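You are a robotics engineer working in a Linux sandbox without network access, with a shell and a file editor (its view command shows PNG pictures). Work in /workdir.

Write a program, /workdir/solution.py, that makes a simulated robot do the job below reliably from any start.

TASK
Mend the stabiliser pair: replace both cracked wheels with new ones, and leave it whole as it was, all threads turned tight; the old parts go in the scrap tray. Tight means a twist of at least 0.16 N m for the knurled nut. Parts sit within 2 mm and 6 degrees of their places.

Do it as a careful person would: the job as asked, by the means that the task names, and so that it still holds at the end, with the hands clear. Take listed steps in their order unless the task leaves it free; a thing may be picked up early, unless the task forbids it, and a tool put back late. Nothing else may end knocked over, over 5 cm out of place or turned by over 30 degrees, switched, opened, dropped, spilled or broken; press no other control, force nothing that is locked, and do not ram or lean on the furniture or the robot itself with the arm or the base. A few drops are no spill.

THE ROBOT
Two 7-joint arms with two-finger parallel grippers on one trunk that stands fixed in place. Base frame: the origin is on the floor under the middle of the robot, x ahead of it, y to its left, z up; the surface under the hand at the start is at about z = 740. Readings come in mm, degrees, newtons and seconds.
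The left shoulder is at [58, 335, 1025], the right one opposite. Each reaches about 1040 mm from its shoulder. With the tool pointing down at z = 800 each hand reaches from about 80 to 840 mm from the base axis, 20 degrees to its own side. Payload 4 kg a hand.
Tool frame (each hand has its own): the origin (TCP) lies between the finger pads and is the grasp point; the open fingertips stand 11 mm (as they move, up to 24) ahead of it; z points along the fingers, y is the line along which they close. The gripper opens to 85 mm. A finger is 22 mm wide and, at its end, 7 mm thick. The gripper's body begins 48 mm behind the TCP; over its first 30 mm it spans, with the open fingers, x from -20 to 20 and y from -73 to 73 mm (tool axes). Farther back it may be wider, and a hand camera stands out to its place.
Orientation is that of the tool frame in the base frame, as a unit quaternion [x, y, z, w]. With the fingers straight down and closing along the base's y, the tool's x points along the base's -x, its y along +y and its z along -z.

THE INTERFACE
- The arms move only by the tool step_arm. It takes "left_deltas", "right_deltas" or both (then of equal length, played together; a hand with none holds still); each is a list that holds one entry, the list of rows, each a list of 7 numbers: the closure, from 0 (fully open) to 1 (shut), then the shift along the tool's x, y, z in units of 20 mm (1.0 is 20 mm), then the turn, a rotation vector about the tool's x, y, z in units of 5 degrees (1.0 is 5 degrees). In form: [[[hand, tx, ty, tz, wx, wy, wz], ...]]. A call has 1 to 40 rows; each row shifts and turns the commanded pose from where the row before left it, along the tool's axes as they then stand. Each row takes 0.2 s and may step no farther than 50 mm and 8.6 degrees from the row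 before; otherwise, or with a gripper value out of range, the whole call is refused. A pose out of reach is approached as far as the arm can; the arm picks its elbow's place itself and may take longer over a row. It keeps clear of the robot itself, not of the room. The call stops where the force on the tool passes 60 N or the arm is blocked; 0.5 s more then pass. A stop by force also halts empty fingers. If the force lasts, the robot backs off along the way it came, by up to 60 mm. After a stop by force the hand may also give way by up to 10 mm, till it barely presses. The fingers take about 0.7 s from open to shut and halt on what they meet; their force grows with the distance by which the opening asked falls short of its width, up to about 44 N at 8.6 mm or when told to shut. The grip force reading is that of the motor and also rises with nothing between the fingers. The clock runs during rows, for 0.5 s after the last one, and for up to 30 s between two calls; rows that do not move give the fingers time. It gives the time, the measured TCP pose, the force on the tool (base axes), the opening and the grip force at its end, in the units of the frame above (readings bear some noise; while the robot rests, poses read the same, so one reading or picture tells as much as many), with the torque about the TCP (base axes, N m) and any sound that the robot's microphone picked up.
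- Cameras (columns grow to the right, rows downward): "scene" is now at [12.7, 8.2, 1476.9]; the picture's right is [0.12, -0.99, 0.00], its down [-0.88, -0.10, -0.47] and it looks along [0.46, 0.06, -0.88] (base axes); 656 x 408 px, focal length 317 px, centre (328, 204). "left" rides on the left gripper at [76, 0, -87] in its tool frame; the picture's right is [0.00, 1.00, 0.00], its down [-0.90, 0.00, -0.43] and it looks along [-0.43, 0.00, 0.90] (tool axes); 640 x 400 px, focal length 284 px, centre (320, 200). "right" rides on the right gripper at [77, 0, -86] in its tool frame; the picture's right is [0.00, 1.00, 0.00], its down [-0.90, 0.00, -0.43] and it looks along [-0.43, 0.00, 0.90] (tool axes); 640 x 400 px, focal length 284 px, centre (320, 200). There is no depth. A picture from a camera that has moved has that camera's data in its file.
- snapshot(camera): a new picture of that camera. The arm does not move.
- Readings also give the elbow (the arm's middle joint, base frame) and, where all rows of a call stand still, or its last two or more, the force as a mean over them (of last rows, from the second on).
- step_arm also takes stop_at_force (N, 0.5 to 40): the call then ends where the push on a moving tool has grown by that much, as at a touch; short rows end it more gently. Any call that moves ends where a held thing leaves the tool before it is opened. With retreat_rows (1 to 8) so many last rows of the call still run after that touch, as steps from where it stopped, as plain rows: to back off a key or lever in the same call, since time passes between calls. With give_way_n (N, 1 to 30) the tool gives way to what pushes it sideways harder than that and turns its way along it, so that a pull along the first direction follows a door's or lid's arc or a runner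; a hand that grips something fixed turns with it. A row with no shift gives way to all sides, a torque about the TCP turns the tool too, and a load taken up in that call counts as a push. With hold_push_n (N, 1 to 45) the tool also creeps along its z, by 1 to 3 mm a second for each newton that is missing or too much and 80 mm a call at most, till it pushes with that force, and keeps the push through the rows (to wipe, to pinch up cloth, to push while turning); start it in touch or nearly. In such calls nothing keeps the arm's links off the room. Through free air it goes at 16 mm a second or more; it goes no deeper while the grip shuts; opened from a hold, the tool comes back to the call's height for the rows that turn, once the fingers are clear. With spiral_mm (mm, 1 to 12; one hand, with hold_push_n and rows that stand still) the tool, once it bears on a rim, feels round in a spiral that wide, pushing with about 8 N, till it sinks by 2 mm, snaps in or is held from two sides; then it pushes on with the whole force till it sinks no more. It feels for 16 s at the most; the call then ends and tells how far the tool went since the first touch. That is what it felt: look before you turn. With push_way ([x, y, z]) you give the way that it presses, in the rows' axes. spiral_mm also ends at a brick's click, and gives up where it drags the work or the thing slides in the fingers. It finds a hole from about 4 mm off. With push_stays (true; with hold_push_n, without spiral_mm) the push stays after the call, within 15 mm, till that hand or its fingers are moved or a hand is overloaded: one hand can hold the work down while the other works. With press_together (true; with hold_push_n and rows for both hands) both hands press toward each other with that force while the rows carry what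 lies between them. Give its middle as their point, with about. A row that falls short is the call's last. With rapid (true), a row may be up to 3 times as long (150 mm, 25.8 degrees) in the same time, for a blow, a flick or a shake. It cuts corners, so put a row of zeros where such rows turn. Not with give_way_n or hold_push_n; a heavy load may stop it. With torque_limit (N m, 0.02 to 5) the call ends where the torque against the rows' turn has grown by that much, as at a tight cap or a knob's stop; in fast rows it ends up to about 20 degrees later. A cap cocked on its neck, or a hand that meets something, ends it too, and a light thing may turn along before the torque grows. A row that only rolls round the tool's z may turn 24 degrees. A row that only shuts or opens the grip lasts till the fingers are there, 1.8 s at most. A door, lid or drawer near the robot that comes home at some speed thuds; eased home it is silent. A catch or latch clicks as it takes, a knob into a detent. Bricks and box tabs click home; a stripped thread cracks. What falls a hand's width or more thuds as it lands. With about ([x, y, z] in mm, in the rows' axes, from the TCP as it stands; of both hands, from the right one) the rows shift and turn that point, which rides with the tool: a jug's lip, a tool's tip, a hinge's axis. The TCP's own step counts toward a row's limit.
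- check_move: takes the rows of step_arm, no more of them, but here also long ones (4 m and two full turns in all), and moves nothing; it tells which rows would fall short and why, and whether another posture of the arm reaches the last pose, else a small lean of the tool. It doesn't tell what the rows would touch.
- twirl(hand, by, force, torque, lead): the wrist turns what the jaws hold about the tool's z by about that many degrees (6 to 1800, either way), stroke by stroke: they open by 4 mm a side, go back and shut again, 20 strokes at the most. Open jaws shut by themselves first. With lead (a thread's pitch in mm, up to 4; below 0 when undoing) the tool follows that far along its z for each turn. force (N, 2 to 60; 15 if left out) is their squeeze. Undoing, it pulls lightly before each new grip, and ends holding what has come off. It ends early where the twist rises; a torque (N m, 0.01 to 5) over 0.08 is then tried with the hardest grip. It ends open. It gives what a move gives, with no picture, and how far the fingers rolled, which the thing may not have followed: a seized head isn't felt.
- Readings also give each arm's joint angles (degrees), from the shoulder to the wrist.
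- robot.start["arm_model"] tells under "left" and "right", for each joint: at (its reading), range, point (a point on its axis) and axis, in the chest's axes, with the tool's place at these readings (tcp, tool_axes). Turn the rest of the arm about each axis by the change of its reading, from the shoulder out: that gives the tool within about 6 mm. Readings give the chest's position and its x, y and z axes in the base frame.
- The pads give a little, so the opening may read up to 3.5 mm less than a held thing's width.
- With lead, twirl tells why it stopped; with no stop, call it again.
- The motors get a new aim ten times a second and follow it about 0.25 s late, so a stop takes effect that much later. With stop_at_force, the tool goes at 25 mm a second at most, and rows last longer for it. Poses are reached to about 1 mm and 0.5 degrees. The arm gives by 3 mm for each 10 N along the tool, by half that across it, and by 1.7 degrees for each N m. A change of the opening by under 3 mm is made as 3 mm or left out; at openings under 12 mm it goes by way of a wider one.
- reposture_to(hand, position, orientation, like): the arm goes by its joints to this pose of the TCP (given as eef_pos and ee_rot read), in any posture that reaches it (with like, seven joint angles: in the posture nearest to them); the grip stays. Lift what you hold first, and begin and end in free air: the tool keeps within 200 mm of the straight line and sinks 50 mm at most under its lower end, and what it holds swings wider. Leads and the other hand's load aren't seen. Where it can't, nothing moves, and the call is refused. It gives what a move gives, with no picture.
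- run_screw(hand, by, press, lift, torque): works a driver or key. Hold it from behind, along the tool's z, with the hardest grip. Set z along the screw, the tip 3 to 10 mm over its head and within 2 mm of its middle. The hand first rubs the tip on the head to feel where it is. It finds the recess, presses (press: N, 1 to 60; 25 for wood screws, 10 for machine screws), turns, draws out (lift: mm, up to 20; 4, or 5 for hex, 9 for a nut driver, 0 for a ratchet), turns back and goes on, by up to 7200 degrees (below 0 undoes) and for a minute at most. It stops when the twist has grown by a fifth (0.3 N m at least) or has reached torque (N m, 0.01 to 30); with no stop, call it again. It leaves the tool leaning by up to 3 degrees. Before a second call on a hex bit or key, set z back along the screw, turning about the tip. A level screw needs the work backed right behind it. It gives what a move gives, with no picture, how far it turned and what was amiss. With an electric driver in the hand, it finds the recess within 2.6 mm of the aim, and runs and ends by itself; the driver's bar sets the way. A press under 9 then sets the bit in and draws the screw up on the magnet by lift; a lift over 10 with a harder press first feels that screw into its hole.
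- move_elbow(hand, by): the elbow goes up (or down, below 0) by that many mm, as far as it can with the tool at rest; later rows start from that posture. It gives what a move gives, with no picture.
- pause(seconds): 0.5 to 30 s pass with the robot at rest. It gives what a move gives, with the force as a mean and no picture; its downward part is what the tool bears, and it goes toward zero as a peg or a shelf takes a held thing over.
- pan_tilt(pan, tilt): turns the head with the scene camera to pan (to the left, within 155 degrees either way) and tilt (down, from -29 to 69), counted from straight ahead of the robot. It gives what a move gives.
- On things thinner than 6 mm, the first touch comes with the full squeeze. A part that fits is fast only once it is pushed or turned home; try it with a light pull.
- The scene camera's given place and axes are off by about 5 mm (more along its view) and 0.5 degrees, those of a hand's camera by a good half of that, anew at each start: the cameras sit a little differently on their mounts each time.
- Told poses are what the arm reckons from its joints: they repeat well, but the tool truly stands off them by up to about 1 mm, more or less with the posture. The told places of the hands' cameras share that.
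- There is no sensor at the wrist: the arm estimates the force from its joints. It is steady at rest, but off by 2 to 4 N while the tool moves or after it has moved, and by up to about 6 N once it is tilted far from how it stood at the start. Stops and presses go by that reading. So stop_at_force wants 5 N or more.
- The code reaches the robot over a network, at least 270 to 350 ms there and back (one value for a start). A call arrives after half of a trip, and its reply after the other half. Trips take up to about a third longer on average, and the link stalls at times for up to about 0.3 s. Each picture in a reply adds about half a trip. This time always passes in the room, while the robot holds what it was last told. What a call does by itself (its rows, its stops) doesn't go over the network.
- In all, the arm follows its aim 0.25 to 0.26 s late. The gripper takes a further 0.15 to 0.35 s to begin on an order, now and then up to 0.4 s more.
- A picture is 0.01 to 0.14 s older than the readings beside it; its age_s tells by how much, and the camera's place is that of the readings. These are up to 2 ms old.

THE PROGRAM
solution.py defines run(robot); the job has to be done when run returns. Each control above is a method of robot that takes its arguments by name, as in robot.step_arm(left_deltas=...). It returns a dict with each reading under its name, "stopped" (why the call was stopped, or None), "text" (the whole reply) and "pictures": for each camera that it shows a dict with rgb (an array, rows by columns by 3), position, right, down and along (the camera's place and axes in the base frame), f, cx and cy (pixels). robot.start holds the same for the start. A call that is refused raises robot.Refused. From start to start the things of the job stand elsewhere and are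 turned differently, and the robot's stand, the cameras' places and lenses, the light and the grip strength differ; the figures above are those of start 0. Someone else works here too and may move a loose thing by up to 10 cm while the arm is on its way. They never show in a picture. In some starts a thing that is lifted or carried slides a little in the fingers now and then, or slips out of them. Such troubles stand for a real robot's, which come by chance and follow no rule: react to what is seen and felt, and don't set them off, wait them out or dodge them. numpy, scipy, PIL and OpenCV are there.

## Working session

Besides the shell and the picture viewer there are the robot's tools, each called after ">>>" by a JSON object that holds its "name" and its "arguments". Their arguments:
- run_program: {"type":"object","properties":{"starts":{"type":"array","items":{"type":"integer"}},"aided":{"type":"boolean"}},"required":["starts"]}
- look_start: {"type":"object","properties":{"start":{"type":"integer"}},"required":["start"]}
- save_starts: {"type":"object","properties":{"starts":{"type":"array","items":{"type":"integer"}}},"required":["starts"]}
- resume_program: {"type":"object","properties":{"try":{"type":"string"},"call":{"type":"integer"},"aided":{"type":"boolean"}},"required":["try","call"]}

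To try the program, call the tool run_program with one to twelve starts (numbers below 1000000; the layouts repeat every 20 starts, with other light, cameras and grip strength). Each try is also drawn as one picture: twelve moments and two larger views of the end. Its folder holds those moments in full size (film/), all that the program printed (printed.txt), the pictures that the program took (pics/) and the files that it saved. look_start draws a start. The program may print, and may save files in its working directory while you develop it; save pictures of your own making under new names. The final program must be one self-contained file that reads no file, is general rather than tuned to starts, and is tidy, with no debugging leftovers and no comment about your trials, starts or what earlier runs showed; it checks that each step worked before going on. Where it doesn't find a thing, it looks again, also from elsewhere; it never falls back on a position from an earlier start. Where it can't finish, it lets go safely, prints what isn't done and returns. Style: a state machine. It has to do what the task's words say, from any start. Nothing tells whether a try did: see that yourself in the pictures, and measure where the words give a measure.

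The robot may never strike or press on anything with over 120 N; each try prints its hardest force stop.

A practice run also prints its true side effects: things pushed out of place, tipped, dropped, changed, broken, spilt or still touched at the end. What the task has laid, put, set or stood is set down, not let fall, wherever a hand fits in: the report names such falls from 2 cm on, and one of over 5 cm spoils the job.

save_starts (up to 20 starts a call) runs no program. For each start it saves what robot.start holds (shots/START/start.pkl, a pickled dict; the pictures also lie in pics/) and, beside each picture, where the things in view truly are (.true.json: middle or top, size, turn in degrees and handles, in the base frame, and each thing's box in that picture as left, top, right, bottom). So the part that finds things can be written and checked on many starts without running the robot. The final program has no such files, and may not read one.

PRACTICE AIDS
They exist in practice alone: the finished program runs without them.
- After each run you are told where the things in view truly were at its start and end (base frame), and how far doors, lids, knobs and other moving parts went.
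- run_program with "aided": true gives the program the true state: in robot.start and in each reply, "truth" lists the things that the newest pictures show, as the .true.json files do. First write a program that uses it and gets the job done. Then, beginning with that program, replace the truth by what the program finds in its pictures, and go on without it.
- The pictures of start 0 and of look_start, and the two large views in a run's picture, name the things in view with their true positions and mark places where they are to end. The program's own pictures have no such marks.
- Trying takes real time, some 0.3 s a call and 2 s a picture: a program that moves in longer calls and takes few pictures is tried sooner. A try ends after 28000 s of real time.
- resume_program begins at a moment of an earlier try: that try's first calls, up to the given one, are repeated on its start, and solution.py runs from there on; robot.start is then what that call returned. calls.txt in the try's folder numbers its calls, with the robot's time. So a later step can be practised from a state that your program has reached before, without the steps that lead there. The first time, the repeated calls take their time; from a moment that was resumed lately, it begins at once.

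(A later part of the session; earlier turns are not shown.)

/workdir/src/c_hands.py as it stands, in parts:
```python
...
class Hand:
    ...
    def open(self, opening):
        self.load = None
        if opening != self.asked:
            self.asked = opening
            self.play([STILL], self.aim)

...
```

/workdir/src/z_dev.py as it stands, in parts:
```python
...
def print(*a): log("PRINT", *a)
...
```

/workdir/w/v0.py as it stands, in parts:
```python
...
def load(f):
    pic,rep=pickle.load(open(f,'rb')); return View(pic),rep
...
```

```bash
cd /workdir && cat src/e_job.py
```

```text
# ---------------------------------------------------------------- the job

class State(Enum):
    SURVEY = auto()
    CALIBRATE = auto()
    LOCATE = auto()
    CHOOSE = auto()
    SEARCH = auto()
    GRIP = auto()
    UNSCREW = auto()
    LIFT = auto()
    PARK = auto()
    SCRAP = auto()
    SLIDE_ON = auto()
    TIGHTEN = auto()
    PRESS = auto()
    RECOVER = auto()
    INSPECT = auto()
    FINISH = auto()
    DONE = auto()


@dataclass
class Step:
    part: Part
    goal: State
    leads: list = field(default_factory=list)     # where searches have put the part since it was last held

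    def __str__(self):
        verb = {State.PARK: "take off", State.SCRAP: "scrap", State.SLIDE_ON: "fit"}[self.goal]
        return f"{verb} the {self.part}"

    def doubts(self, pose):
        return sum(gap(pose.origin, lead) < 5 for lead in self.leads) >= 2


class Job:
    """The state machine: each state is a method that returns the next state."""

    ATTEMPTS = 10
    CARRY = 128.0             # above the table, for the underside of a load or for the fingertips
    STROKE = 300.0
    RUN_DOWN_TWIST = 0.25
    TIGHT_TWIST = 0.18

    def __init__(self, robot):
        self.robot = robot
        self.left, self.right = Hand(robot, "left"), Hand(robot, "right")
        self.hand = self.right
        self.head = robot.start["head pan, tilt"]
        self.scene_fix = np.zeros(6)
        self.bench = self.first_view = None
        self.steps = []
        self.mishaps = self.inspections = 0
        self.resume = State.SURVEY

    def run(self):
        state = State.SURVEY
        while state is not State.DONE:
            if state in (State.SURVEY, State.CALIBRATE, State.LOCATE, State.CHOOSE):
                self.resume = state
            try:
                state = getattr(self, state.name.lower())()
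            except (Mishap, Failure, self.robot.Refused) as trouble:
                print(f"{state.name.capitalize()}: {trouble}.")
                self.mishaps += 1
                if state is State.FINISH:
                    state = State.DONE
                elif isinstance(trouble, Failure) or self.mishaps >= self.ATTEMPTS:
                    state = State.FINISH
                else:
                    state = State.RECOVER
        if not self.bench:
            print("Not done: the whole job, as the stabiliser pair was not found.")
        for step in self.steps:
            print(f"Not done: {step}.")

    @property
    def step(self):
        return self.steps[0]

    @property
    def part(self):
        return self.step.part

    def step_done(self):
        self.steps.pop(0)
        self.mishaps = 0
        return State.CHOOSE

    # -- getting about

    def go(self, aim):
        """Take the working hand to an aim, over the parts and in front of the leaflet."""
        hand, frame = self.hand, self.bench.frame
        height = self.bench.table + self.CARRY + (hand.load.kind.grip if hand.load else 24)
        if gap(hand.aim, aim) > 120:
            for end in (hand.aim, aim):
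                depth = frame.local(end[:3])[0]
                if depth > 130:
                    corner = at_height(end[:3] - frame.axes[:, 0] * (depth - 90), height)
                    hand.travel(np.append(corner, end[3:]), height)
        hand.travel(aim, height)

    def rest(self):
        """Take the working hand to its side, high above the table."""
        if self.bench:
            self.go(self.hand.home)

    def use(self, hand):
        """Make a hand the working one, with the other one out of its way."""
        if hand is not self.hand:
            self.rest()
            self.hand = hand

    def use_hand_for(self, place):
        """New wheels are for the left hand and all else for the right, as far as they reach."""
        hands = (self.left, self.right) if self.part.kind is NEW_WHEEL else (self.right, self.left)
        self.use(min(hands, key=lambda hand: hand.overreach(hand.aim_at(place))))

    def roomiest(self, aims, opening):
        """Of some aims, the one that leaves the hand most room and the arm most at ease."""
        hand, hull = self.hand, hand_hull(opening)
        return min(aims, key=lambda aim: (
            self.bench.crowding(tool_pose(aim).place(hull), self.part) + 100 * hand.overreach(aim)
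            + abs(aim[3] - hand.yaw_at(aim)) / 20 + 3 * np.abs(aim[4:]).sum()))

    # -- looking

    def scene_views(self):
        """Views of the scene camera with the hands out of the way, straight on first."""
        self.rest()
        pan, tilt = self.head
        for turn, nod in ((0, 0), (25, -6), (-25, -6), (0, -15)):
            self.robot.pan_tilt(pan=pan + turn, tilt=tilt + nod)
            yield View(self.robot.snapshot(camera="scene")["pictures"]["scene"], self.scene_fix)

    def locate_tray(self):
        for view in self.scene_views():
            tray = find_tray(view, self.bench.frame.origin, self.bench.bare_points)
            if tray:
                self.bench.tray = tray
                return
        raise Mishap("the scrap tray is not in view")

    def confirm(self, part, slack, complaint):
        """Look whether a part is where it should be, and take its place from the picture."""
        seen = seen_at([self.hand.look()], part.kind, part.pose, slack)
        if not seen:
            part.sure = False
            raise Mishap(f"the {part} {complaint}")
        if not part.mounted:
            part.pose = seen

    def touch_cap(self, axle, force=6.0):
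        """Push on a fitted cap with shut fingers. Gives the TCP's height at the end."""
        hand = self.hand
        hand.shut()
        self.go(hand.aim_at(at_height(axle.reckoned[hand.side], self.bench.table + STACK_TOP + 40)))
        hand.feel_down(28 + 0.6 * force, force)
        return hand.tool.origin[2]

    # -- states: getting to know the bench

    def survey(self):
        """Find the axles and list the steps."""
        for hand in (self.left, self.right):
            hand.travel(hand.home, hand.home[2])
        for view in self.scene_views():
            caps = find_axles(view)
            if caps:
                break
        else:
            raise Mishap("the axles are not in view")
        self.first_view = view
        bench = self.bench = Bench(*caps)
        self.steps = [Step(bench.part(kind, axle), State.SCRAP if kind is OLD_WHEEL else State.PARK)
                      for axle in bench.axles for kind in (CAP, NUT, COLLAR, OLD_WHEEL)]
        self.steps += [Step(bench.part(kind, axle), State.SLIDE_ON)
                       for kind in (NEW_WHEEL, COLLAR, NUT, CAP) for axle in bench.axles]
        return State.CALIBRATE

    def calibrate(self):
        """Tie all three cameras to the caps, whose height is felt."""
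        bench = self.bench
        caps = np.array([bench.seat(axle, CAP).place(CAP.middle) for axle in bench.axles])
        sightings = [(self.first_view, k, pixel) for k, pixel in enumerate(self.first_view.project(caps))]
        for hand in (self.left, self.right):
            self.use(hand)
            caps = self.calibrate_hand(caps)
        self.scene_fix = fit_mount(sightings, caps, (0.1, 0.1), (5, 0.5))[0]
        for axle, cap in zip(bench.axles, caps):
            axle.place = cap
        for part in bench.parts:
            if part.mounted:
                part.pose, part.sure = bench.seat(part.axle, part.kind), True
        return State.LOCATE

    def calibrate_hand(self, caps):
        hand, bench = self.hand, self.bench
        hand.open(WIDE)
        middle, sightings = caps.mean(0), []
        for place, rise, twist in ((middle, 120, 290), (middle, 60, 215), (middle, 120, 140),
                                   (middle, 60, 65), (caps[1], 50, 110), (caps[0], 50, 110)):
            self.go(hand.aim_at(place + UP * rise, twist + 7 * self.mishaps))
            view = hand.look()
            for k, cap in enumerate(caps):
                for spot in islice(spots([view], CAP, cap, 40), 1):
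                    pose, quality = fit([view], CAP.contours, Pose.upright(spot - CAP.middle), (5, 4, 0, 0))
                    if quality > 0.6 and view.sees(pose.place(CAP_SHAPE)).all():
                        sightings.append((view, k, view.project(pose.place(CAP.middle))))
        if len(sightings) < 7:
            raise Mishap(f"the {hand.side} camera does not see the caps well")
        _, caps, _ = fit_mount(sightings, caps, (30, 10), (4, 0.4))
        for axle, cap in zip(bench.axles, caps):
            axle.reckoned[hand.side] = cap
            axle.cap_touch[hand.side] = self.touch_cap(axle)
        touches = [axle.cap_touch[hand.side] for axle in bench.axles]
        if np.ptp(touches) > 2 or abs(touches[0] - finger_tips(0) - STACK_TOP - bench.table) > 12:
            raise Mishap(f"the {hand.side} hand does not feel the caps where they show")
        bench.table = np.mean(touches) - finger_tips(0) - STACK_TOP
        caps[:, 2] = bench.table + CAP.seat + CAP.middle[2]
        hand.fix, caps, miss = fit_mount(sightings, caps, (30, 0.2), (4, 0.4))
        if miss > 2.5:
            raise Mishap(f"the views of the {hand.side} camera disagree")
        for axle, cap in zip(bench.axles, caps):
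            axle.reckoned[hand.side] = cap
        return caps

    def locate(self):
        """Find the tray and, roughly, the new wheels."""
        bench = self.bench
        self.locate_tray()
        missing = [part for part in bench.parts if not part.pose]
        for view in self.scene_views():
            for place in spots([view], NEW_WHEEL, bench.frame.origin + NEW_WHEEL.middle, 700):
                start = Pose.upright(place - NEW_WHEEL.middle)
                pose, quality = fit([view], NEW_WHEEL.contours[:1], start, (5, 0, 0, 0), (3, 2))
                if quality > 0.65 and not bench.explains(place, missing[0]):
                    missing.pop(0).pose = pose
                    if not missing:
                        return State.CHOOSE
        raise Mishap("the new wheels are not in view")

    # -- states: taking a part

    def choose(self):
        """Set about the next step."""
        if not self.steps:
            return State.INSPECT
        part = self.part
        if not part.sure:
            return State.SEARCH
        if self.step.goal is State.SCRAP:
            self.locate_tray()
        self.use_hand_for(part.pose.place(UP * part.kind.grip))
        if part.mounted:
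            part.pose.origin[:2] = part.axle.reckoned[self.hand.side][:2]
        return State.GRIP

    def search(self):
        """Look for the part in pairs of views: where it was last, then ever farther from there."""
        part, bench = self.part, self.bench
        last = part.pose.origin
        raster = bench.frame.place(lattice((-130, 0, 130), range(-450, 451, 150), (0,)))
        for around in [last, *sorted(raster, key=lambda place: gap(place, last))]:
            for twists in ((110, 240), (50, 300))[:2 if gap(around, last) < 120 else 1]:
                views = self.look_over(around, twists)
                perch = bench.perch(part, self.hand.side)
                perched = gap(last, perch.origin) < 40 and seen_at(views, part.kind, perch)
                for pose in chain([perch] if perched else [], bench.sightings(part, views, around)):
                    if not self.step.doubts(pose):
                        self.step.leads.append(pose.origin.copy())
                        part.mounted = gap(pose.origin, perch.origin) < 5 and pose.tilt < 15
                        part.pose, part.sure = perch if part.mounted else pose, True
                        return State.CHOOSE
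        raise Failure(f"the {part} is nowhere in view")

    def look_over(self, place, twists):
        """Views of the table round a place, taken from in front of the leaflet."""
        frame = self.bench.frame
        depth, across, _ = frame.local(place)
        lookout = frame.place([min(depth, 130), across, 130 + 1.75 * self.part.kind.radius])
        self.use_hand_for(lookout)
        views = []
        for twist in twists:
            self.go(self.hand.aim_at(lookout, twist))
            self.hand.open(WIDE)
            views.append(self.hand.look())
        return views

    def grip(self):
        """Bring the open fingers round the part and shut them."""
        hand, part = self.hand, self.part
        opening = part.kind.width + 20
        aims = list(hand.aims_to_grip(part))
        if not aims:
            raise Failure(f"the {part} lies so that it cannot be gripped")
        aim = self.roomiest(aims, opening)
        self.go(raised(aim, 60))
        hand.open(opening)
        if not part.mounted:
            before = part.pose.origin
            self.confirm(part, 3, "is no longer there")
            aim[:3] += part.pose.origin - before
        hand.move(raised(aim, 45))
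        if hand.feel_down(45):
            if hand.aim[2] > aim[2] + 3:
                part.sure = False
                raise Mishap(f"the fingers met something by the {part}")
            hand.rise(3)
        hand.settle()
        if part.kind is NUT and part.mounted:
            return State.UNSCREW
        hand.take(part)
        return State.LIFT

    def regrip_nut(self, yaw):
        """Open, roll the wrist to a yaw and take the nut again."""
        hand, nut = self.hand, self.part
        hand.open(NUT.width + 13)
        hand.roll(yaw - hand.aim[3])
        hand.move(np.array([*nut.pose.place(UP * NUT.grip), yaw, 0, 0]))
        hand.settle()
        hand.take(nut)

    def unscrew(self):
        """Undo the nut stroke by stroke, until it follows a light pull."""
        hand, nut = self.hand, self.part
        lead, free = PITCH * self.STROKE / 360, self.bench.table + THREAD_START
        for _ in range(14):
            self.regrip_nut(hand.yaw_at(nut.pose.origin, 175) - self.STROKE / 2)
            if nut.pose.origin[2] >= free:
                before = hand.tool.origin[2]
                hand.rise(4.0)
                if hand.tool.origin[2] > before + 2.5:
                    return State.LIFT
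                hand.rise(-4.0)
            hand.roll(self.STROKE, lead)
            nut.pose.origin[2] = min(nut.pose.origin[2] + lead, free)
        raise Mishap(f"the {nut} does not come off")

    def lift(self):
        """Draw the part off its axle, or off whatever it lies on."""
        hand, part = self.hand, self.part
        self.step.leads.clear()
        if part.mounted:
            rise = self.bench.table + AXLE_TOP + 8 - hand.carried.origin[2]
            if part.kind is CAP:
                hand.rise(rise + 6, 3.0)
            elif hand.rise(rise, 5.0, stop_at_force=25):
                raise Mishap(f"the {part} sticks on its axle")
        else:
            hand.rise(15, 8.0)
        part.mounted = False
        if self.step.goal is State.SLIDE_ON and part.pose.tilt > 1:
            raise Mishap(f"the {part} lay askew and is stood up first")
        return self.step.goal

    # -- states: putting it down

    def aim_to_set_down(self, place):
        aims = [self.hand.aim_for_load(place, twist) for twist in range(35, 326, 15)]
        return self.roomiest(aims, self.part.kind.width + 16)

    def set_down(self, place):
        """Stand the load on a place and let go of it. False if it met no footing there."""
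        hand, part = self.hand, self.part
        aim = self.aim_to_set_down(place)
        self.go(raised(aim, 42))
        if not hand.feel_down(50) or hand.aim[2] > aim[2] + 12:
            return False
        load = hand.carried
        part.pose = Pose.upright(at_height(load.place(part.kind.middle), place[2]))
        part.sure = load.tilt < 4
        hand.open(part.kind.width + 16)
        hand.rise(60, 15.0)
        if part.sure:
            self.confirm(part, 5, "does not stand where it was put")
        return True

    def parking_places(self):
        return [place for place in self.bench.free_spots(self.part)
                if not self.hand.overreach(self.hand.aim_at(place + UP * self.part.kind.grip))]

    def park(self):
        """Stand the load on a free piece of the table."""
        for looks_left in (2, 1, 0):
            places = self.parking_places()
            if not places:
                raise Failure("there is no room on the table")
            self.go(raised(self.aim_to_set_down(places[0]), self.CARRY))
            if not looks_left or self.bench.is_bare(self.hand.look(), places[0], room_for(self.part.kind)):
                if self.set_down(places[0]):
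                    return self.step_done() if self.step.goal is State.PARK else State.CHOOSE
            self.bench.unfit.append(places[0])
        raise Mishap(f"the {self.part} finds no footing on the table")

    def scrap(self):
        """Lay the old wheel in the tray."""
        hand, bench, wheel = self.hand, self.bench, self.part
        if hand.overreach(hand.aim_for_load(bench.slot(wheel))):
            raise Mishap(f"the tray is out of the {hand.side} hand's reach")
        if not self.set_down(bench.slot(wheel)):
            raise Mishap(f"the {wheel} finds no footing in the tray")
        self.locate_tray()
        if not bench.in_tray(wheel):
            raise Mishap(f"the {wheel} does not lie in the tray")
        return self.step_done()

    def slide_on(self):
        """Put the load over its axle and let it down till it bears."""
        hand, part, top = self.hand, self.part, self.bench.table + AXLE_TOP
        perch = self.bench.perch(part, hand.side)
        self.go(hand.aim_for_load(at_height(perch.origin, top + 11)))
        hand.settle()
        for _ in range(3):
            hand.feel_down(hand.carried.origin[2] - perch.origin[2] + 6)
            if hand.carried.origin[2] < min(perch.origin[2] + 12, top - 4):
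                break
            hand.play([STILL] * 3, hand.aim, hold_push_n=8, spiral_mm=4)
        else:
            raise Mishap(f"the {part} does not go on")
        part.pose, part.mounted = perch, True
        if part.kind is NUT:
            return State.TIGHTEN
        hand.open(part.kind.width + 20)
        if part.kind is CAP:
            return State.PRESS
        hand.rise(60, 15.0)
        self.confirm(part, 1, "is not on its seat")
        return self.step_done()

    def tighten(self):
        """Run the nut down stroke by stroke, until it sits on the collar and takes a firm twist."""
        hand, nut = self.hand, self.part
        seat = self.bench.table + NUT.seat
        start = hand.yaw_at(nut.pose.origin, 175) + self.STROKE / 2
        for _ in range(14):
            self.regrip_nut(start)
            hand.rise(-1.2)
            stopped = hand.roll(-self.STROKE, -PITCH * self.STROKE / 360, torque_limit=self.RUN_DOWN_TWIST)
            nut.pose.origin[2] = max(nut.pose.origin[2] - PITCH * (start - hand.aim[3]) / 360, seat)
            if (stopped or nut.pose.origin[2] == seat) and all(
                    self.twist_taken() > self.TIGHT_TWIST for _ in range(2)):
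                if nut.pose.origin[2] > seat + 2.5:
                    raise Mishap(f"the {nut} jams above its seat")
                nut.pose.origin[2] = seat
                return self.step_done()
        raise Mishap(f"the {nut} does not get tight")

    def twist_taken(self):
        """Turn the nut on with the full grip, and give the twist over that of the empty hand."""
        hand = self.hand

        def twist():
            readings = []
            for _ in range(6):
                hand.roll(-8)
                readings.append(hand.read("torque")[2])
            return np.mean(readings)

        self.regrip_nut(hand.yaw_at(hand.aim, 175) + 60)
        hand.roll(-30)
        loaded = twist()
        hand.open(NUT.width + 13)
        hand.roll(60)
        hand.roll(-12)
        return loaded - twist()

    def press(self):
        """Push the cap home, and feel that it stands as high as it stood before."""
        hand, cap = self.hand, self.part
        hand.rise(32, 15.0)
        for force in (32, 40, 40):
            self.touch_cap(cap.axle, force)
            proud = self.touch_cap(cap.axle) - cap.axle.cap_touch[hand.side]
            if proud < -3:
                cap.sure = False
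                raise Mishap(f"the {cap} is not on it")
            if proud < 0.6:
                cap.pose = self.bench.seat(cap.axle, CAP, hand.side)
                return self.step_done()
        raise Mishap(f"the {cap} does not go home")

    # -- states: mending and ending

    def let_go(self):
        """Part the fingers a little more than the present part is wide."""
        if self.steps:
            self.hand.open(max(self.hand.asked, self.part.kind.width + 16))

    def recover(self):
        """Free the hand, so that the step can begin anew."""
        if self.hand.load and not self.hand.load.mounted:
            return State.PARK
        self.let_go()
        return self.resume

    def inspect(self):
        """Look the work over, and list again what has not held."""
        bench = self.bench
        self.use(self.right)
        self.locate_tray()
        for kind, goal in ((OLD_WHEEL, State.SCRAP), (CAP, State.SLIDE_ON)):
            for axle in bench.axles:
                part = bench.part(kind, axle)
                self.go(self.hand.aim_at(part.pose.origin + UP * (kind.grip + 90)))
                self.hand.open(WIDE)
                part.sure = bool(seen_at([self.hand.look()], kind, part.pose, 5))
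                if not part.sure or (kind is OLD_WHEEL and not bench.in_tray(part)):
                    self.steps.append(Step(part, goal))
        self.inspections += 1
        return State.CHOOSE if self.steps and self.inspections < 3 else State.FINISH

    def finish(self):
        """Put down whatever is still held, and take the hands clear."""
        if self.hand.load and not self.hand.load.mounted:
            with suppress(Mishap, self.robot.Refused):
                for place in self.parking_places()[:30:10]:
                    if self.set_down(place):
                        break
        self.let_go()
        self.rest()
        return State.DONE


def run(robot):
    Job(robot).run()
```

View /workdir/start0/pics/000_scene.png

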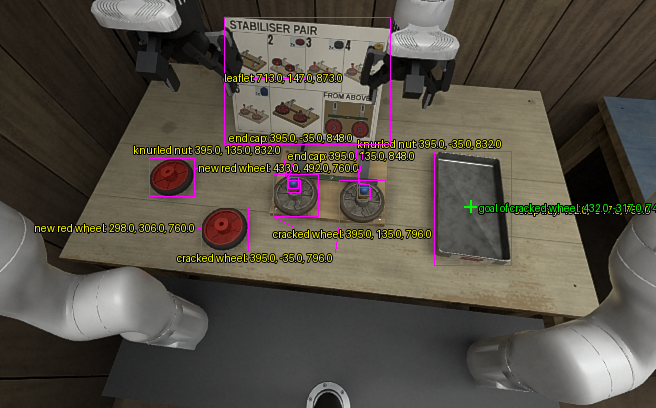

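```bash
cd /workdir && ls runs | tail -30; cat w/lib.py; cat w/dig.sh; cat w/stat.py; cat w/t12.py; cat w/t6.py; python - <<'E'
import pickle
s=pickle.load(open('shots/0/start.pkl','rb'))
print(s.keys())
import pprint
pprint.pprint(s['arm_model'],width=200)
E
```

```text
002_start0
003_start0
004_start0
005_start0
006_start0
007_start0
008_start0
009_start2
010_start0
010_start1
011_start3
011_start4
011_start5
011_start6
011_start7
011_start8
012_start10
012_start11
012_start12
012_start13
012_start14
012_start9
013_start10
013_start12
013_start15
013_start16
013_start17
013_start18
013_start19
013_start9
import pickle,json,glob,time,sys,os
exec(''.join(open('/workdir/src/'+f).read() for f in ('a_parts.py','b_vision.py','c_hands.py','d_bench.py','e_job.py')))
np.set_printoptions(suppress=True,precision=2,linewidth=200)
def picture(d,n,cam):
    p=json.load(open(f'{d}/pics/{n:03d}_{cam}.json')); p['rgb']=cv2.imread(f'{d}/pics/{n:03d}_{cam}.png')[...,::-1].copy(); return p
def metas(d):
    d=glob.glob('/workdir/runs/'+d+'*')[0]; out={}; files=sorted(int(os.path.basename(f).split('_')[0]) for f in glob.glob(d+'/pics/*.png') if 'scene' not in f and '/000_' not in f)
    with open(d+'/views.pkl','rb') as f:
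        while True:
            try: m=pickle.load(f)
            except EOFError: return out
            out[m[0]]=(d,files[len(out)])+m
def view(m):
    d,k,n,side,fix,o,a,w,truth=m; tool=Pose(o,a)
    v=View(picture(d,k,side),fix,[tool.place(b) for b in hand_blockers(w)]); v.tool=tool; v.truth=truth; v.n=n; v.opening=w; v.side=side; return v
TN={NEW_WHEEL:'new red wheel'}
def true(truth,kind):
    return [(np.array(t['centre'],float)-UP*kind.height/2,t['tilt'],t['yaw']) for t in truth if t['name']==TN.get(kind,kind.name) and 'centre' in t]
def tile(v,contours,pose,half=None,size=250,label='',tint=None):
    px=v.project(pose.place(contours[0].points)); c=px.mean(0).astype(int); half=half or int(np.abs(px-c).max()*1.45)+4; s=size/(2*half)
    rgb=v.rgb.astype(np.float32)
    if tint: t=v.tints[tint]; t0=t[np.clip(c[1],0,399),np.clip(c[0],0,639)]; rgb=np.repeat(((t-t0)*100+170)[...,None],3,2).astype(np.float32)
    rgb[...,0]+=30*(1-v.clear)
    im=cv2.resize(cv2.getRectSubPix(rgb,(2*half,2*half),tuple(map(float,c))),(size,size),interpolation=cv2.INTER_CUBIC).clip(0,255).astype(np.uint8)
    for pts in [c.points for c in contours]:
        for u in v.project(pose.place(outline(v,pose,pts)[0]))[::2]: cv2.circle(im,tuple(np.round((u-c+half)*s-.5).astype(int)),1 if size>400 else 0,(0,255,255),-1)
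    cv2.putText(im,label,(2,12),0,0.4,(255,255,0)); return im
def sheet(tiles,cols,out='/workdir/w/a.png'):
    tiles=list(tiles)+[np.zeros_like(tiles[0])]*(-len(tiles)%cols)
    cv2.imwrite(out,np.vstack([np.hstack(tiles[i:i+cols]) for i in range(0,len(tiles),cols)])[...,::-1])
#!/bin/bash
# dig.sh run [tail]: trouble digest
grep -E "PRINT|DROP|FOUND|NOTBARE|Error" /workdir/runs/$1/log.txt | grep -v "Not done" | grep -v "slipped out" | sed -E 's/^ +//; s/PRINT //; s/ of the (left|right) axle//; s/\.0\b//g' | cut -c1-135 | uniq -c | sed -E 's/^ +1 //' | tail -n ${2:-100}
import sys,re,glob,collections,numpy as np
S=collections.defaultdict(list); H=collections.defaultdict(list); T=[]; heard=collections.Counter()
for f in sorted(sum((glob.glob(f'/workdir/runs/{a}*/log.txt') for a in sys.argv[1:]),[])):
    for l in open(f):
        m=re.match(r'\s+SEEN (\w+) (.*?) (True|False) q ([\d.]+) shift (\[.*?\]).*?(?:TRUE off (\[.*?\]) tilt (\d+))?$',l.strip('\n'))
        if m:
            off=eval(m[6]) if m[6] else [0,0,0]
            S[m[1],m[2]].append((m[3]=='True',float(m[4]),np.hypot(*eval(m[5])),np.hypot(*off[:2])))
        m=re.match(r'\s+HELD \w+ (.*?) off\(tool\) (\[.*?\]) tilt (\d+)',l)
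        if m: H[m[1]].append(eval(m[2])+[int(m[3])])
        m=re.match(r'\s+TWIST ([-\d.]+) nut z ([\d.]+)',l)
        if m: T.append((float(m[1]),float(m[2])))
        for h in re.findall(r"heard: ([^']*)",l): heard[h]+=1
for k,v in sorted(S.items()):
    v=np.array(v); g=v[v[:,0]>0]; b=v[v[:,0]==0]
    print(k,len(g),*(('q',np.sort(g[:,1])[:3],'med',np.median(g[:,1]),'shift',g[:,2].max().round(1),'err',g[:,3].max().round(1)) if len(g) else ()),'| no:',b[:,1][:8])
for k,v in H.items(): print('held',k,len(v),np.abs(v).max(0))
print('twist',sorted(T)); print(dict(heard))
exec(open('w/lib.py').read())
import collections
R=collections.defaultdict(list)
top=Contour("any", rings((14.6, 12)))
opts={'nut old':(NUT,NUT.contours[:1]),'nut both':(NUT,(NUT.contours[0],top)),'nut top':(NUT,(top,)),'collar':(COLLAR,COLLAR.contours),'cap':(CAP,CAP.contours[:1]),'old':(OLD_WHEEL,OLD_WHEEL.contours[:2]),'new':(NEW_WHEEL,NEW_WHEEL.contours[:1])}
for run in ('012_start10','012_start11','012_start12','012_start13','012_start14'):
    M=metas(run); ms=list(M.values())
    axles=[p[0] for p in true(ms[0][-1],CAP)]
    if len(axles)<2: axles=[p[0] for p in true(ms[1][-1],CAP)]
    for m in ms[12:]:
        if m[7]<38: continue
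        v=view(m)
        for name,(k,cs) in opts.items():
            tr=true(v.truth,k)
            for a in axles:
                if gap(v.tool.origin,a)>30: continue
                here=[t for t in tr if gap(t[0],a)<3]
                z=here[0][0][2] if here else 740+{NUT:95}.get(k,k.seat)
                above=[t for kk in (CAP,NUT,COLLAR) if kk.seat>k.seat for t in true(v.truth,kk) if gap(t[0],a)<3]
                if above and k not in(OLD_WHEEL,NEW_WHEEL): continue
                p,q=fit([v],cs,Pose.upright(at_height(a,z)),(1,0,0,0),(3,2,2))
                R[name,'axle',bool(here)].append(q)
            for t in tr:
                if t[0][2]<746 and gap(t[0],v.tool.origin)<30:
                    p,q=fit([v],cs,Pose.upright(t[0]),(3,0,0,0),(5,2,2)); R[name,'table',True].append(q)
            if v.tool.origin[2]<860 and not [t for t in tr if gap(t[0],v.tool.origin)<50+2*k.radius]:
                p,q=fit([v],cs,Pose.upright(at_height(v.tool.origin+[0,0,0],740)),(3,0,0,0),(5,2,2)); R[name,'table(other part there)',False].append(q)
for k,q in sorted(R.items()): print(k,len(q),np.percentile(q,[0,10,50,90,100]))
exec(open('w/lib.py').read())
for i in range(20):
    s=pickle.load(open(f'shots/{i}/start.pkl','rb')); th=json.load(open(f'shots/{i}/pics/000_scene.true.json'))['things']
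    v=View(s['pictures']['scene']); t0=time.time()
    ax=find_axles(v)
    tr=sorted([t['centre'] for t in th if t['name']=='cracked wheel'],key=lambda c:c[1])
    if ax is None: print(i,'NO AXLES',tr); continue
    fix,_,miss=fit_mount([(v,k,v.project(ax[k])) for k in (0,1)],np.array([[c[0],c[1],839+CAP.middle[2]] for c in tr]),(0.01,0.01),(5,0.5))
    v.correct(fix); b=Bench(*np.array(tr))
    tray=find_tray(v,b.frame.origin,b.bare_points); b.tray=tray
    tt=[t for t in th if t['name']=='scrap tray' and 'centre' in t]
    ws=[fit([v],NEW_WHEEL.contours[:1],Pose.upright(p-NEW_WHEEL.middle),(5,0,0,0),(3,2)) for p in spots([v],NEW_WHEEL,b.frame.origin+NEW_WHEEL.middle,700)]
    tw=np.array([t['centre'] for t in th if t['name']=='new red wheel'])
    print(i,(ax[0]-tr[0])[:2].round(),'tray',None if tray is None else (np.round((tray.origin-tt[0]['centre'])[:2]),round((heading(tray.axes[:,0])-tt[0]['yaw'])%180-90,1)) if tt else tray.origin,'wheels',[(round(min(gap(p.origin,w) for w in tw)),round(q,2)) for p,q in ws],round(time.time()-t0,1))
dict_keys(['stopped', 'text', 'time_s', 'left_eef_pos', 'left_ee_rot', 'left_wrist_force', 'left_torque', 'left_grip_width', 'left_gripper_force', 'left_joint angles', 'left_elbow', 'right_eef_pos', 'right_ee_rot', 'right_wrist_force', 'right_torque', 'right_grip_width', 'right_gripper_force', 'right_joint angles', 'right_elbow', 'chest position', 'chest axes', 'head pan, tilt', 'pictures', 'arm_model'])
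{'left': {'at': [-18.65, 4.48, -35.08, 85.87, 2.51, 90.51, 163.73],
          'axis': [[0.0, 0.0, -1.0], [-0.3197, 0.9475, 0.0], [0.074, 0.025, 0.9969], [0.2812, 0.9586, -0.0449], [0.9596, -0.2811, 0.0079], [0.2811, 0.9597, -0.0011], [-0.0012, -0.0008, -1.0]],
          'point': [[60.0, 330.0, -128.4], [58.3, 335.1, 0.0], [71.8, 346.4, 209.7], [85.6, 345.5, 419.8], [283.8, 280.8, 421.7], [385.4, 250.9, 422.5], [385.2, 250.6, 255.1]],
          'range': [[-175.0, 175.0], [-126.0, 126.0], [-175.0, 175.0], [2.0, 145.0], [-175.0, 175.0], [-117.0, 117.0], [-175.0, 175.0]],
          'slides': [False, False, False, False, False, False, False],
          'tcp': [385.0, 250.5, 113.0],
          'tool_axes': [[-1.0, 0.0011, 0.0012], [0.0011, 1.0, -0.0008], [-0.0012, -0.0008, -1.0]]},
 'right': {'at': [21.39, 23.18, -18.47, 72.65, 7.07, 85.25, 140.91],
           'axis': [[0.0, 0.0, 1.0], [-0.3647, 0.9311, 0.0], [-0.3666, -0.1436, -0.9193], [-0.6171, 0.777, 0.1247], [-0.774, -0.6279, 0.0823], [-0.6299, 0.7767, 0.0021], [0.0009, -0.002, 1.0]],
           'point': [[60.0, -330.0, -128.4], [62.0, -335.0, 0.0], [141.4, -310.7, 193.4], [214.6, -275.6, 387.6], [372.0, -139.8, 371.2], [453.8, -73.1, 362.5], [453.6, -72.6, 195.1]],
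           'range': [[-175.0, 175.0], [-126.0, 126.0], [-175.0, 175.0], [2.0, 145.0], [-175.0, 175.0], [-117.0, 117.0], [-175.0, 175.0]],
           'slides': [False, False, False, False, False, False, False],
           'tcp': [453.5, -72.4, 53.0],
           'tool_axes': [[-1.0, 0.0009, 0.0009], [0.0009, 1.0, 0.002], [-0.0009, 0.002, -1.0]]}}
```

```bash
cd /workdir && for s in 9 10 12 15 16 17 18 19; do echo "--- $s"; w/dig.sh 013_start$s 14; done
```

```text
--- 9
DROP knurled nut near [473.1, -81.1, 894.1]
FOUND knurled nut  at [474.1, -69.7, 753.8] tilt 90 TRUE off [0.9, 0.7, 1.2] tilt 90
DROP cracked wheel near [612.8, -160.8, 914.4]
FOUND cracked wheel  at [560.9, -205.3, 779] tilt 22 TRUE off [0.1, 0.3, 1] tilt 22
FOUND end cap mounted at [594.3, 84.2, 849.2] tilt 0 TRUE off [0.7, 0.8, -1.2] tilt 0
      6 FOUND end cap mounted at [594.7, 84.6, 849.2] tilt 0 TRUE off [0.3, 0.4, -1.2] tilt 0
FOUND end cap  at [594, 93, 850] tilt 111 TRUE off [1, -8, -2] tilt 0
DROP knurled nut near [500.9, 80.6, 894.1]
FOUND knurled nut  at [461.8, 126.1, 746.3] tilt 7
FOUND new wheel  at [700.4, 313.6, 759.7] tilt 0
     10 Slide_on: the left arm did not get where it was sent.
--- 10
DROP end cap near [443.6, -200, 894.5]
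FOUND end cap  at [252.6, -79.7, 751] tilt 106 TRUE off [0.4, -0.3, 0] tilt 90
Grip: the fingers missed the end cap.
FOUND end cap  at [252.6, -80.1, 751.2] tilt 94 TRUE off [0.4, 0.1, -0.2] tilt 90
      8 Park: the right arm did not get where it was sent.
--- 12
DROP end cap near [322.2, -130.9, 893.7]
FOUND end cap  at [340.5, -117.6, 755.3] tilt 0 TRUE off [0.5, 0.6, -6.3] tilt 180
DROP knurled nut near [340, -183, 894.2]
FOUND knurled nut  at [348.2, -194.4, 745.6] tilt 0 TRUE off [0.8, 0.4, 0.4] tilt 0
DROP axle collar near [383.2, -108.5, 893.6]
FOUND axle collar  at [420.7, -116.9, 808.3] tilt 46 TRUE off [0.3, -0.1, -1.3] tilt 134
      9 Park: the right arm did not get where it was sent.
--- 15
FOUND axle collar  at [327.3, -261.2, 765.5] tilt 97
Grip: the fingers met something by the axle collar.
FOUND axle collar  at [335.3, -85.8, 746] tilt 137
Grip: the fingers met something by the axle collar.
FOUND axle collar  at [336, -84.8, 746.9] tilt 28
Lift: the axle collar lay askew and is stood up first.
DROP knurled nut near [332.9, -109.3, 893.6]
FOUND knurled nut  at [306.8, -104.9, 745.8] tilt 0 TRUE off [1.2, 0.9, 0.2] tilt 180
Tighten: the fingers missed the knurled nut.
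FOUND knurled nut mounted at [394.7, -135.6, 840.8] tilt 0 TRUE off [0.3, 0.6, -8.8] tilt 180
Unscrew: the fingers missed the knurled nut.
FOUND knurled nut mounted at [394.7, -135.6, 840.8] tilt 0 TRUE off [0.3, 0.6, -8.8] tilt 180
Unscrew: the fingers missed the knurled nut.
Search: the knurled nut is nowhere in view.
--- 16
FOUND axle collar  at [372.1, -241, 746.8] tilt 12 TRUE off [-1.1, 0, -1.8] tilt 0
FOUND axle collar  at [437, -230, 760.8] tilt 100 TRUE off [146, 17, -7.8] tilt 90
Grip: the fingers met something by the axle collar.
FOUND axle collar  at [584, -212.5, 751] tilt 94 TRUE off [-1, -0.5, 2] tilt 90
Grip: the fingers met something by the axle collar.
FOUND axle collar  at [582.7, -214.8, 749.1] tilt 76 TRUE off [0.3, 1.8, 3.9] tilt 90
Grip: the fingers met something by the axle collar.
FOUND axle collar  at [517.4, -111.7, 765] tilt 44 TRUE off [65.6, -101.3, -12] tilt 90
Grip: the right arm did not get where it was sent.
Grip: the axle collar is no longer there.
FOUND axle collar  at [585, -219.4, 745.8] tilt 43 TRUE off [-2, 6.4, 7.2] tilt 90
Grip: the axle collar is no longer there.
FOUND axle collar  at [583.2, -212.2, 749.3] tilt 73 TRUE off [-0.2, -0.8, 3.7] tilt 90
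      2 Park: the right arm did not get where it was sent.
--- 17
FOUND axle collar  at [428.8, 159.9, 799.5] tilt 34 TRUE off [0.2, 1.1, -0.5] tilt 180
Grip: the fingers met something by the axle collar.
FOUND axle collar  at [430.4, 161.5, 802.8] tilt 35 TRUE off [1.6, 0.5, -3.8] tilt 180
Grip: the fingers missed the axle collar.
FOUND axle collar  at [517.3, 42.2, 778.2] tilt 73 TRUE off [-85.3, 119.8, 20.8] tilt 180
Grip: the axle collar is no longer there.
FOUND axle collar  at [579.3, 134.9, 810.4] tilt 39 TRUE off [-147.3, 27.1, -11.4] tilt 180
Grip: the axle collar is no longer there.
FOUND axle collar  at [546.7, 266.7, 749.9] tilt 102 TRUE off [-114.7, -104.7, 49.1] tilt 180
Grip: the fingers met something by the axle collar.
FOUND axle collar  at [534.3, 306.2, 748] tilt 85 TRUE off [-102.3, -144.2, 51] tilt 180
Grip: the axle collar is no longer there.
FOUND axle collar  at [534.2, 299.8, 750.1] tilt 96 TRUE off [-102.2, -137.8, 48.9] tilt 180
Grip: the axle collar lies so that it cannot be gripped.
--- 18
DROP end cap near [394.6, -185.8, 893.6]
FOUND end cap  at [440.1, -240.2, 748] tilt 8 TRUE off [-0.1, 1.2, 1] tilt 0
DROP knurled nut near [276.6, -131.1, 893]
FOUND knurled nut  at [288.6, -127.5, 745.8] tilt 0 TRUE off [0.4, 0.5, 0.2] tilt 0
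FOUND axle collar mounted at [394.9, -135.9, 820.8] tilt 0 TRUE off [0.1, 0.9, 0.2] tilt 0
DROP axle collar near [349.6, -222.1, 893.9]
FOUND axle collar  at [326.1, -232.8, 745.2] tilt 50 TRUE off [-0.1, -0.2, -0.2] tilt 0
Grip: the fingers met something by the axle collar.
FOUND axle collar  at [326, -233, 744.8] tilt 12 TRUE off [-0, -0, 0.2] tilt 0
DROP end cap near [394.3, 149.4, 892.8]
FOUND end cap  at [443.6, 133.3, 748.8] tilt 179 TRUE off [0.4, 0.7, 0.2] tilt 180
NOTBARE [394.6, 149.1, 739.8]
      9 Park: the right arm did not get where it was sent.
Finish: the right arm did not get where it was sent.
--- 19
FOUND axle collar  at [384.8, 3, 745.9] tilt 25 TRUE off [-0.8, -0, -0.9] tilt 0
Grip: the fingers met something by the axle collar.
FOUND axle collar  at [384.8, 3.3, 745.7] tilt 22 TRUE off [-0.8, -0.3, -0.7] tilt 0
Grip: the fingers met something by the axle collar.
FOUND axle collar  at [384.5, 3.1, 745.1] tilt 48 TRUE off [-0.5, -0.1, -0.1] tilt 0
Grip: the fingers met something by the axle collar.
FOUND axle collar  at [588.9, -35.7, 798.7] tilt 92 TRUE off [-204.9, 38.7, -53.7] tilt 0
Grip: the fingers met something by the axle collar.
FOUND axle collar  at [507.4, 144.9, 781.2] tilt 107 TRUE off [-62.4, -9.9, 39.8] tilt 0
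Grip: the fingers met something by the axle collar.
FOUND axle collar  at [587.2, 135.4, 793.9] tilt 87 TRUE off [-142.2, -0.4, 27.1] tilt 0
Grip: the fingers met something by the axle collar.
FOUND axle collar  at [721.4, 228.1, 801.6] tilt 28 TRUE off [-276.4, -93.1, 19.4] tilt 0
      3 Grip: the left arm did not get where it was sent.
```

```bash
cd /workdir && timeout 550 python w/t6.py; nproc; free -g | head -2
```

```text
0 [-8.  4.] tray (array([-0.,  7.]), 0.4) wheels [(3, 1.0), (3, 1.0)] 0.4
1 [1. 6.] tray (array([-1.,  4.]), 0.0) wheels [(2, 1.0), (2, 1.0)] 0.5
2 [-3. -4.] tray (array([0., 3.]), 0.4) wheels [(2, 1.0), (1, 1.0)] 0.6
3 [-2. -1.] tray (array([1., 0.]), 0.0) wheels [(3, 1.0), (2, 1.0)] 0.5
4 [-2. -5.] tray (array([-1.,  3.]), -0.5) wheels [(5, 1.0), (4, 1.0)] 0.4
5 [-0. -2.] tray [ 508.98 -319.68  740.  ] wheels [(3, 1.0), (3, 1.0)] 0.3
6 [-13.   0.] tray (array([1., 2.]), 0.6) wheels [(2, 1.0), (2, 1.0)] 0.3
7 [9. 7.] tray (array([2., 0.]), 0.4) wheels [(7, 1.0), (4, 1.0)] 0.3
8 [-20.  -4.] tray (array([2., 1.]), 0.2) wheels [(3, 1.0), (2, 1.0)] 0.3
9 [-8.  3.] tray (array([4., 0.]), 1.0) wheels [(6, 1.0), (6, 1.0)] 0.3
10 [ 2. -2.] tray (array([5., 1.]), -0.1) wheels [(4, 1.0), (3, 1.0)] 0.5
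11 [-4.  8.] tray (array([ 3., -1.]), 0.8) wheels [(1, 1.0), (2, 0.91)] 0.5
12 [ 0. -6.] tray (array([-4.,  5.]), -0.3) wheels [(6, 1.0), (5, 1.0)] 0.5
13 [14. -1.] tray (array([-5.,  6.]), -0.3) wheels [(8, 1.0), (9, 1.0)] 0.5
14 [-0.  2.] tray (array([-1.,  2.]), -0.1) wheels [(6, 1.0), (4, 1.0)] 0.5
15 [  7. -12.] tray (array([1., 3.]), 0.5) wheels [(4, 1.0), (2, 1.0)] 0.3
16 [-2. -0.] tray (array([-3.,  3.]), 0.3) wheels [(5, 1.0), (5, 1.0)] 0.3
17 [ 7. -5.] tray (array([2., 1.]), -0.2) wheels [(7, 1.0), (5, 1.0)] 0.3
18 [-13.  -1.] tray (array([-1.,  3.]), 0.1) wheels [(1, 1.0), (2, 1.0)] 0.3
19 [-18.   0.] tray (array([3., 0.]), 0.4) wheels [(4, 1.0), (2, 1.0)] 0.3
2
               total        used        free      shared  buff/cache   available
Mem:               3           0           3           0           0           3
```

```bash
cd /workdir && ls runs/013_start9 | head -20; head -5 runs/013_start9/calls.txt | cut -c1-300; grep -n "Slide_on: the left" runs/013_start9/log.txt | head -2; grep -n "FOUND new wheel" runs/013_start9/log.txt
```

```text
calls.txt
film
film.png
log.txt
pics
printed.txt
solution.py
views.pkl
1 0.9 s step_arm
2 5.7 s step_arm
3 10.5 s step_arm
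4 11.8 s pan_tilt
5 12.2 s snapshot
837:PRINT Slide_on: the left arm did not get where it was sent.
864:PRINT Slide_on: the left arm did not get where it was sent.
820:    FOUND new wheel  at [700.4, 313.6, 759.7] tilt 0
```

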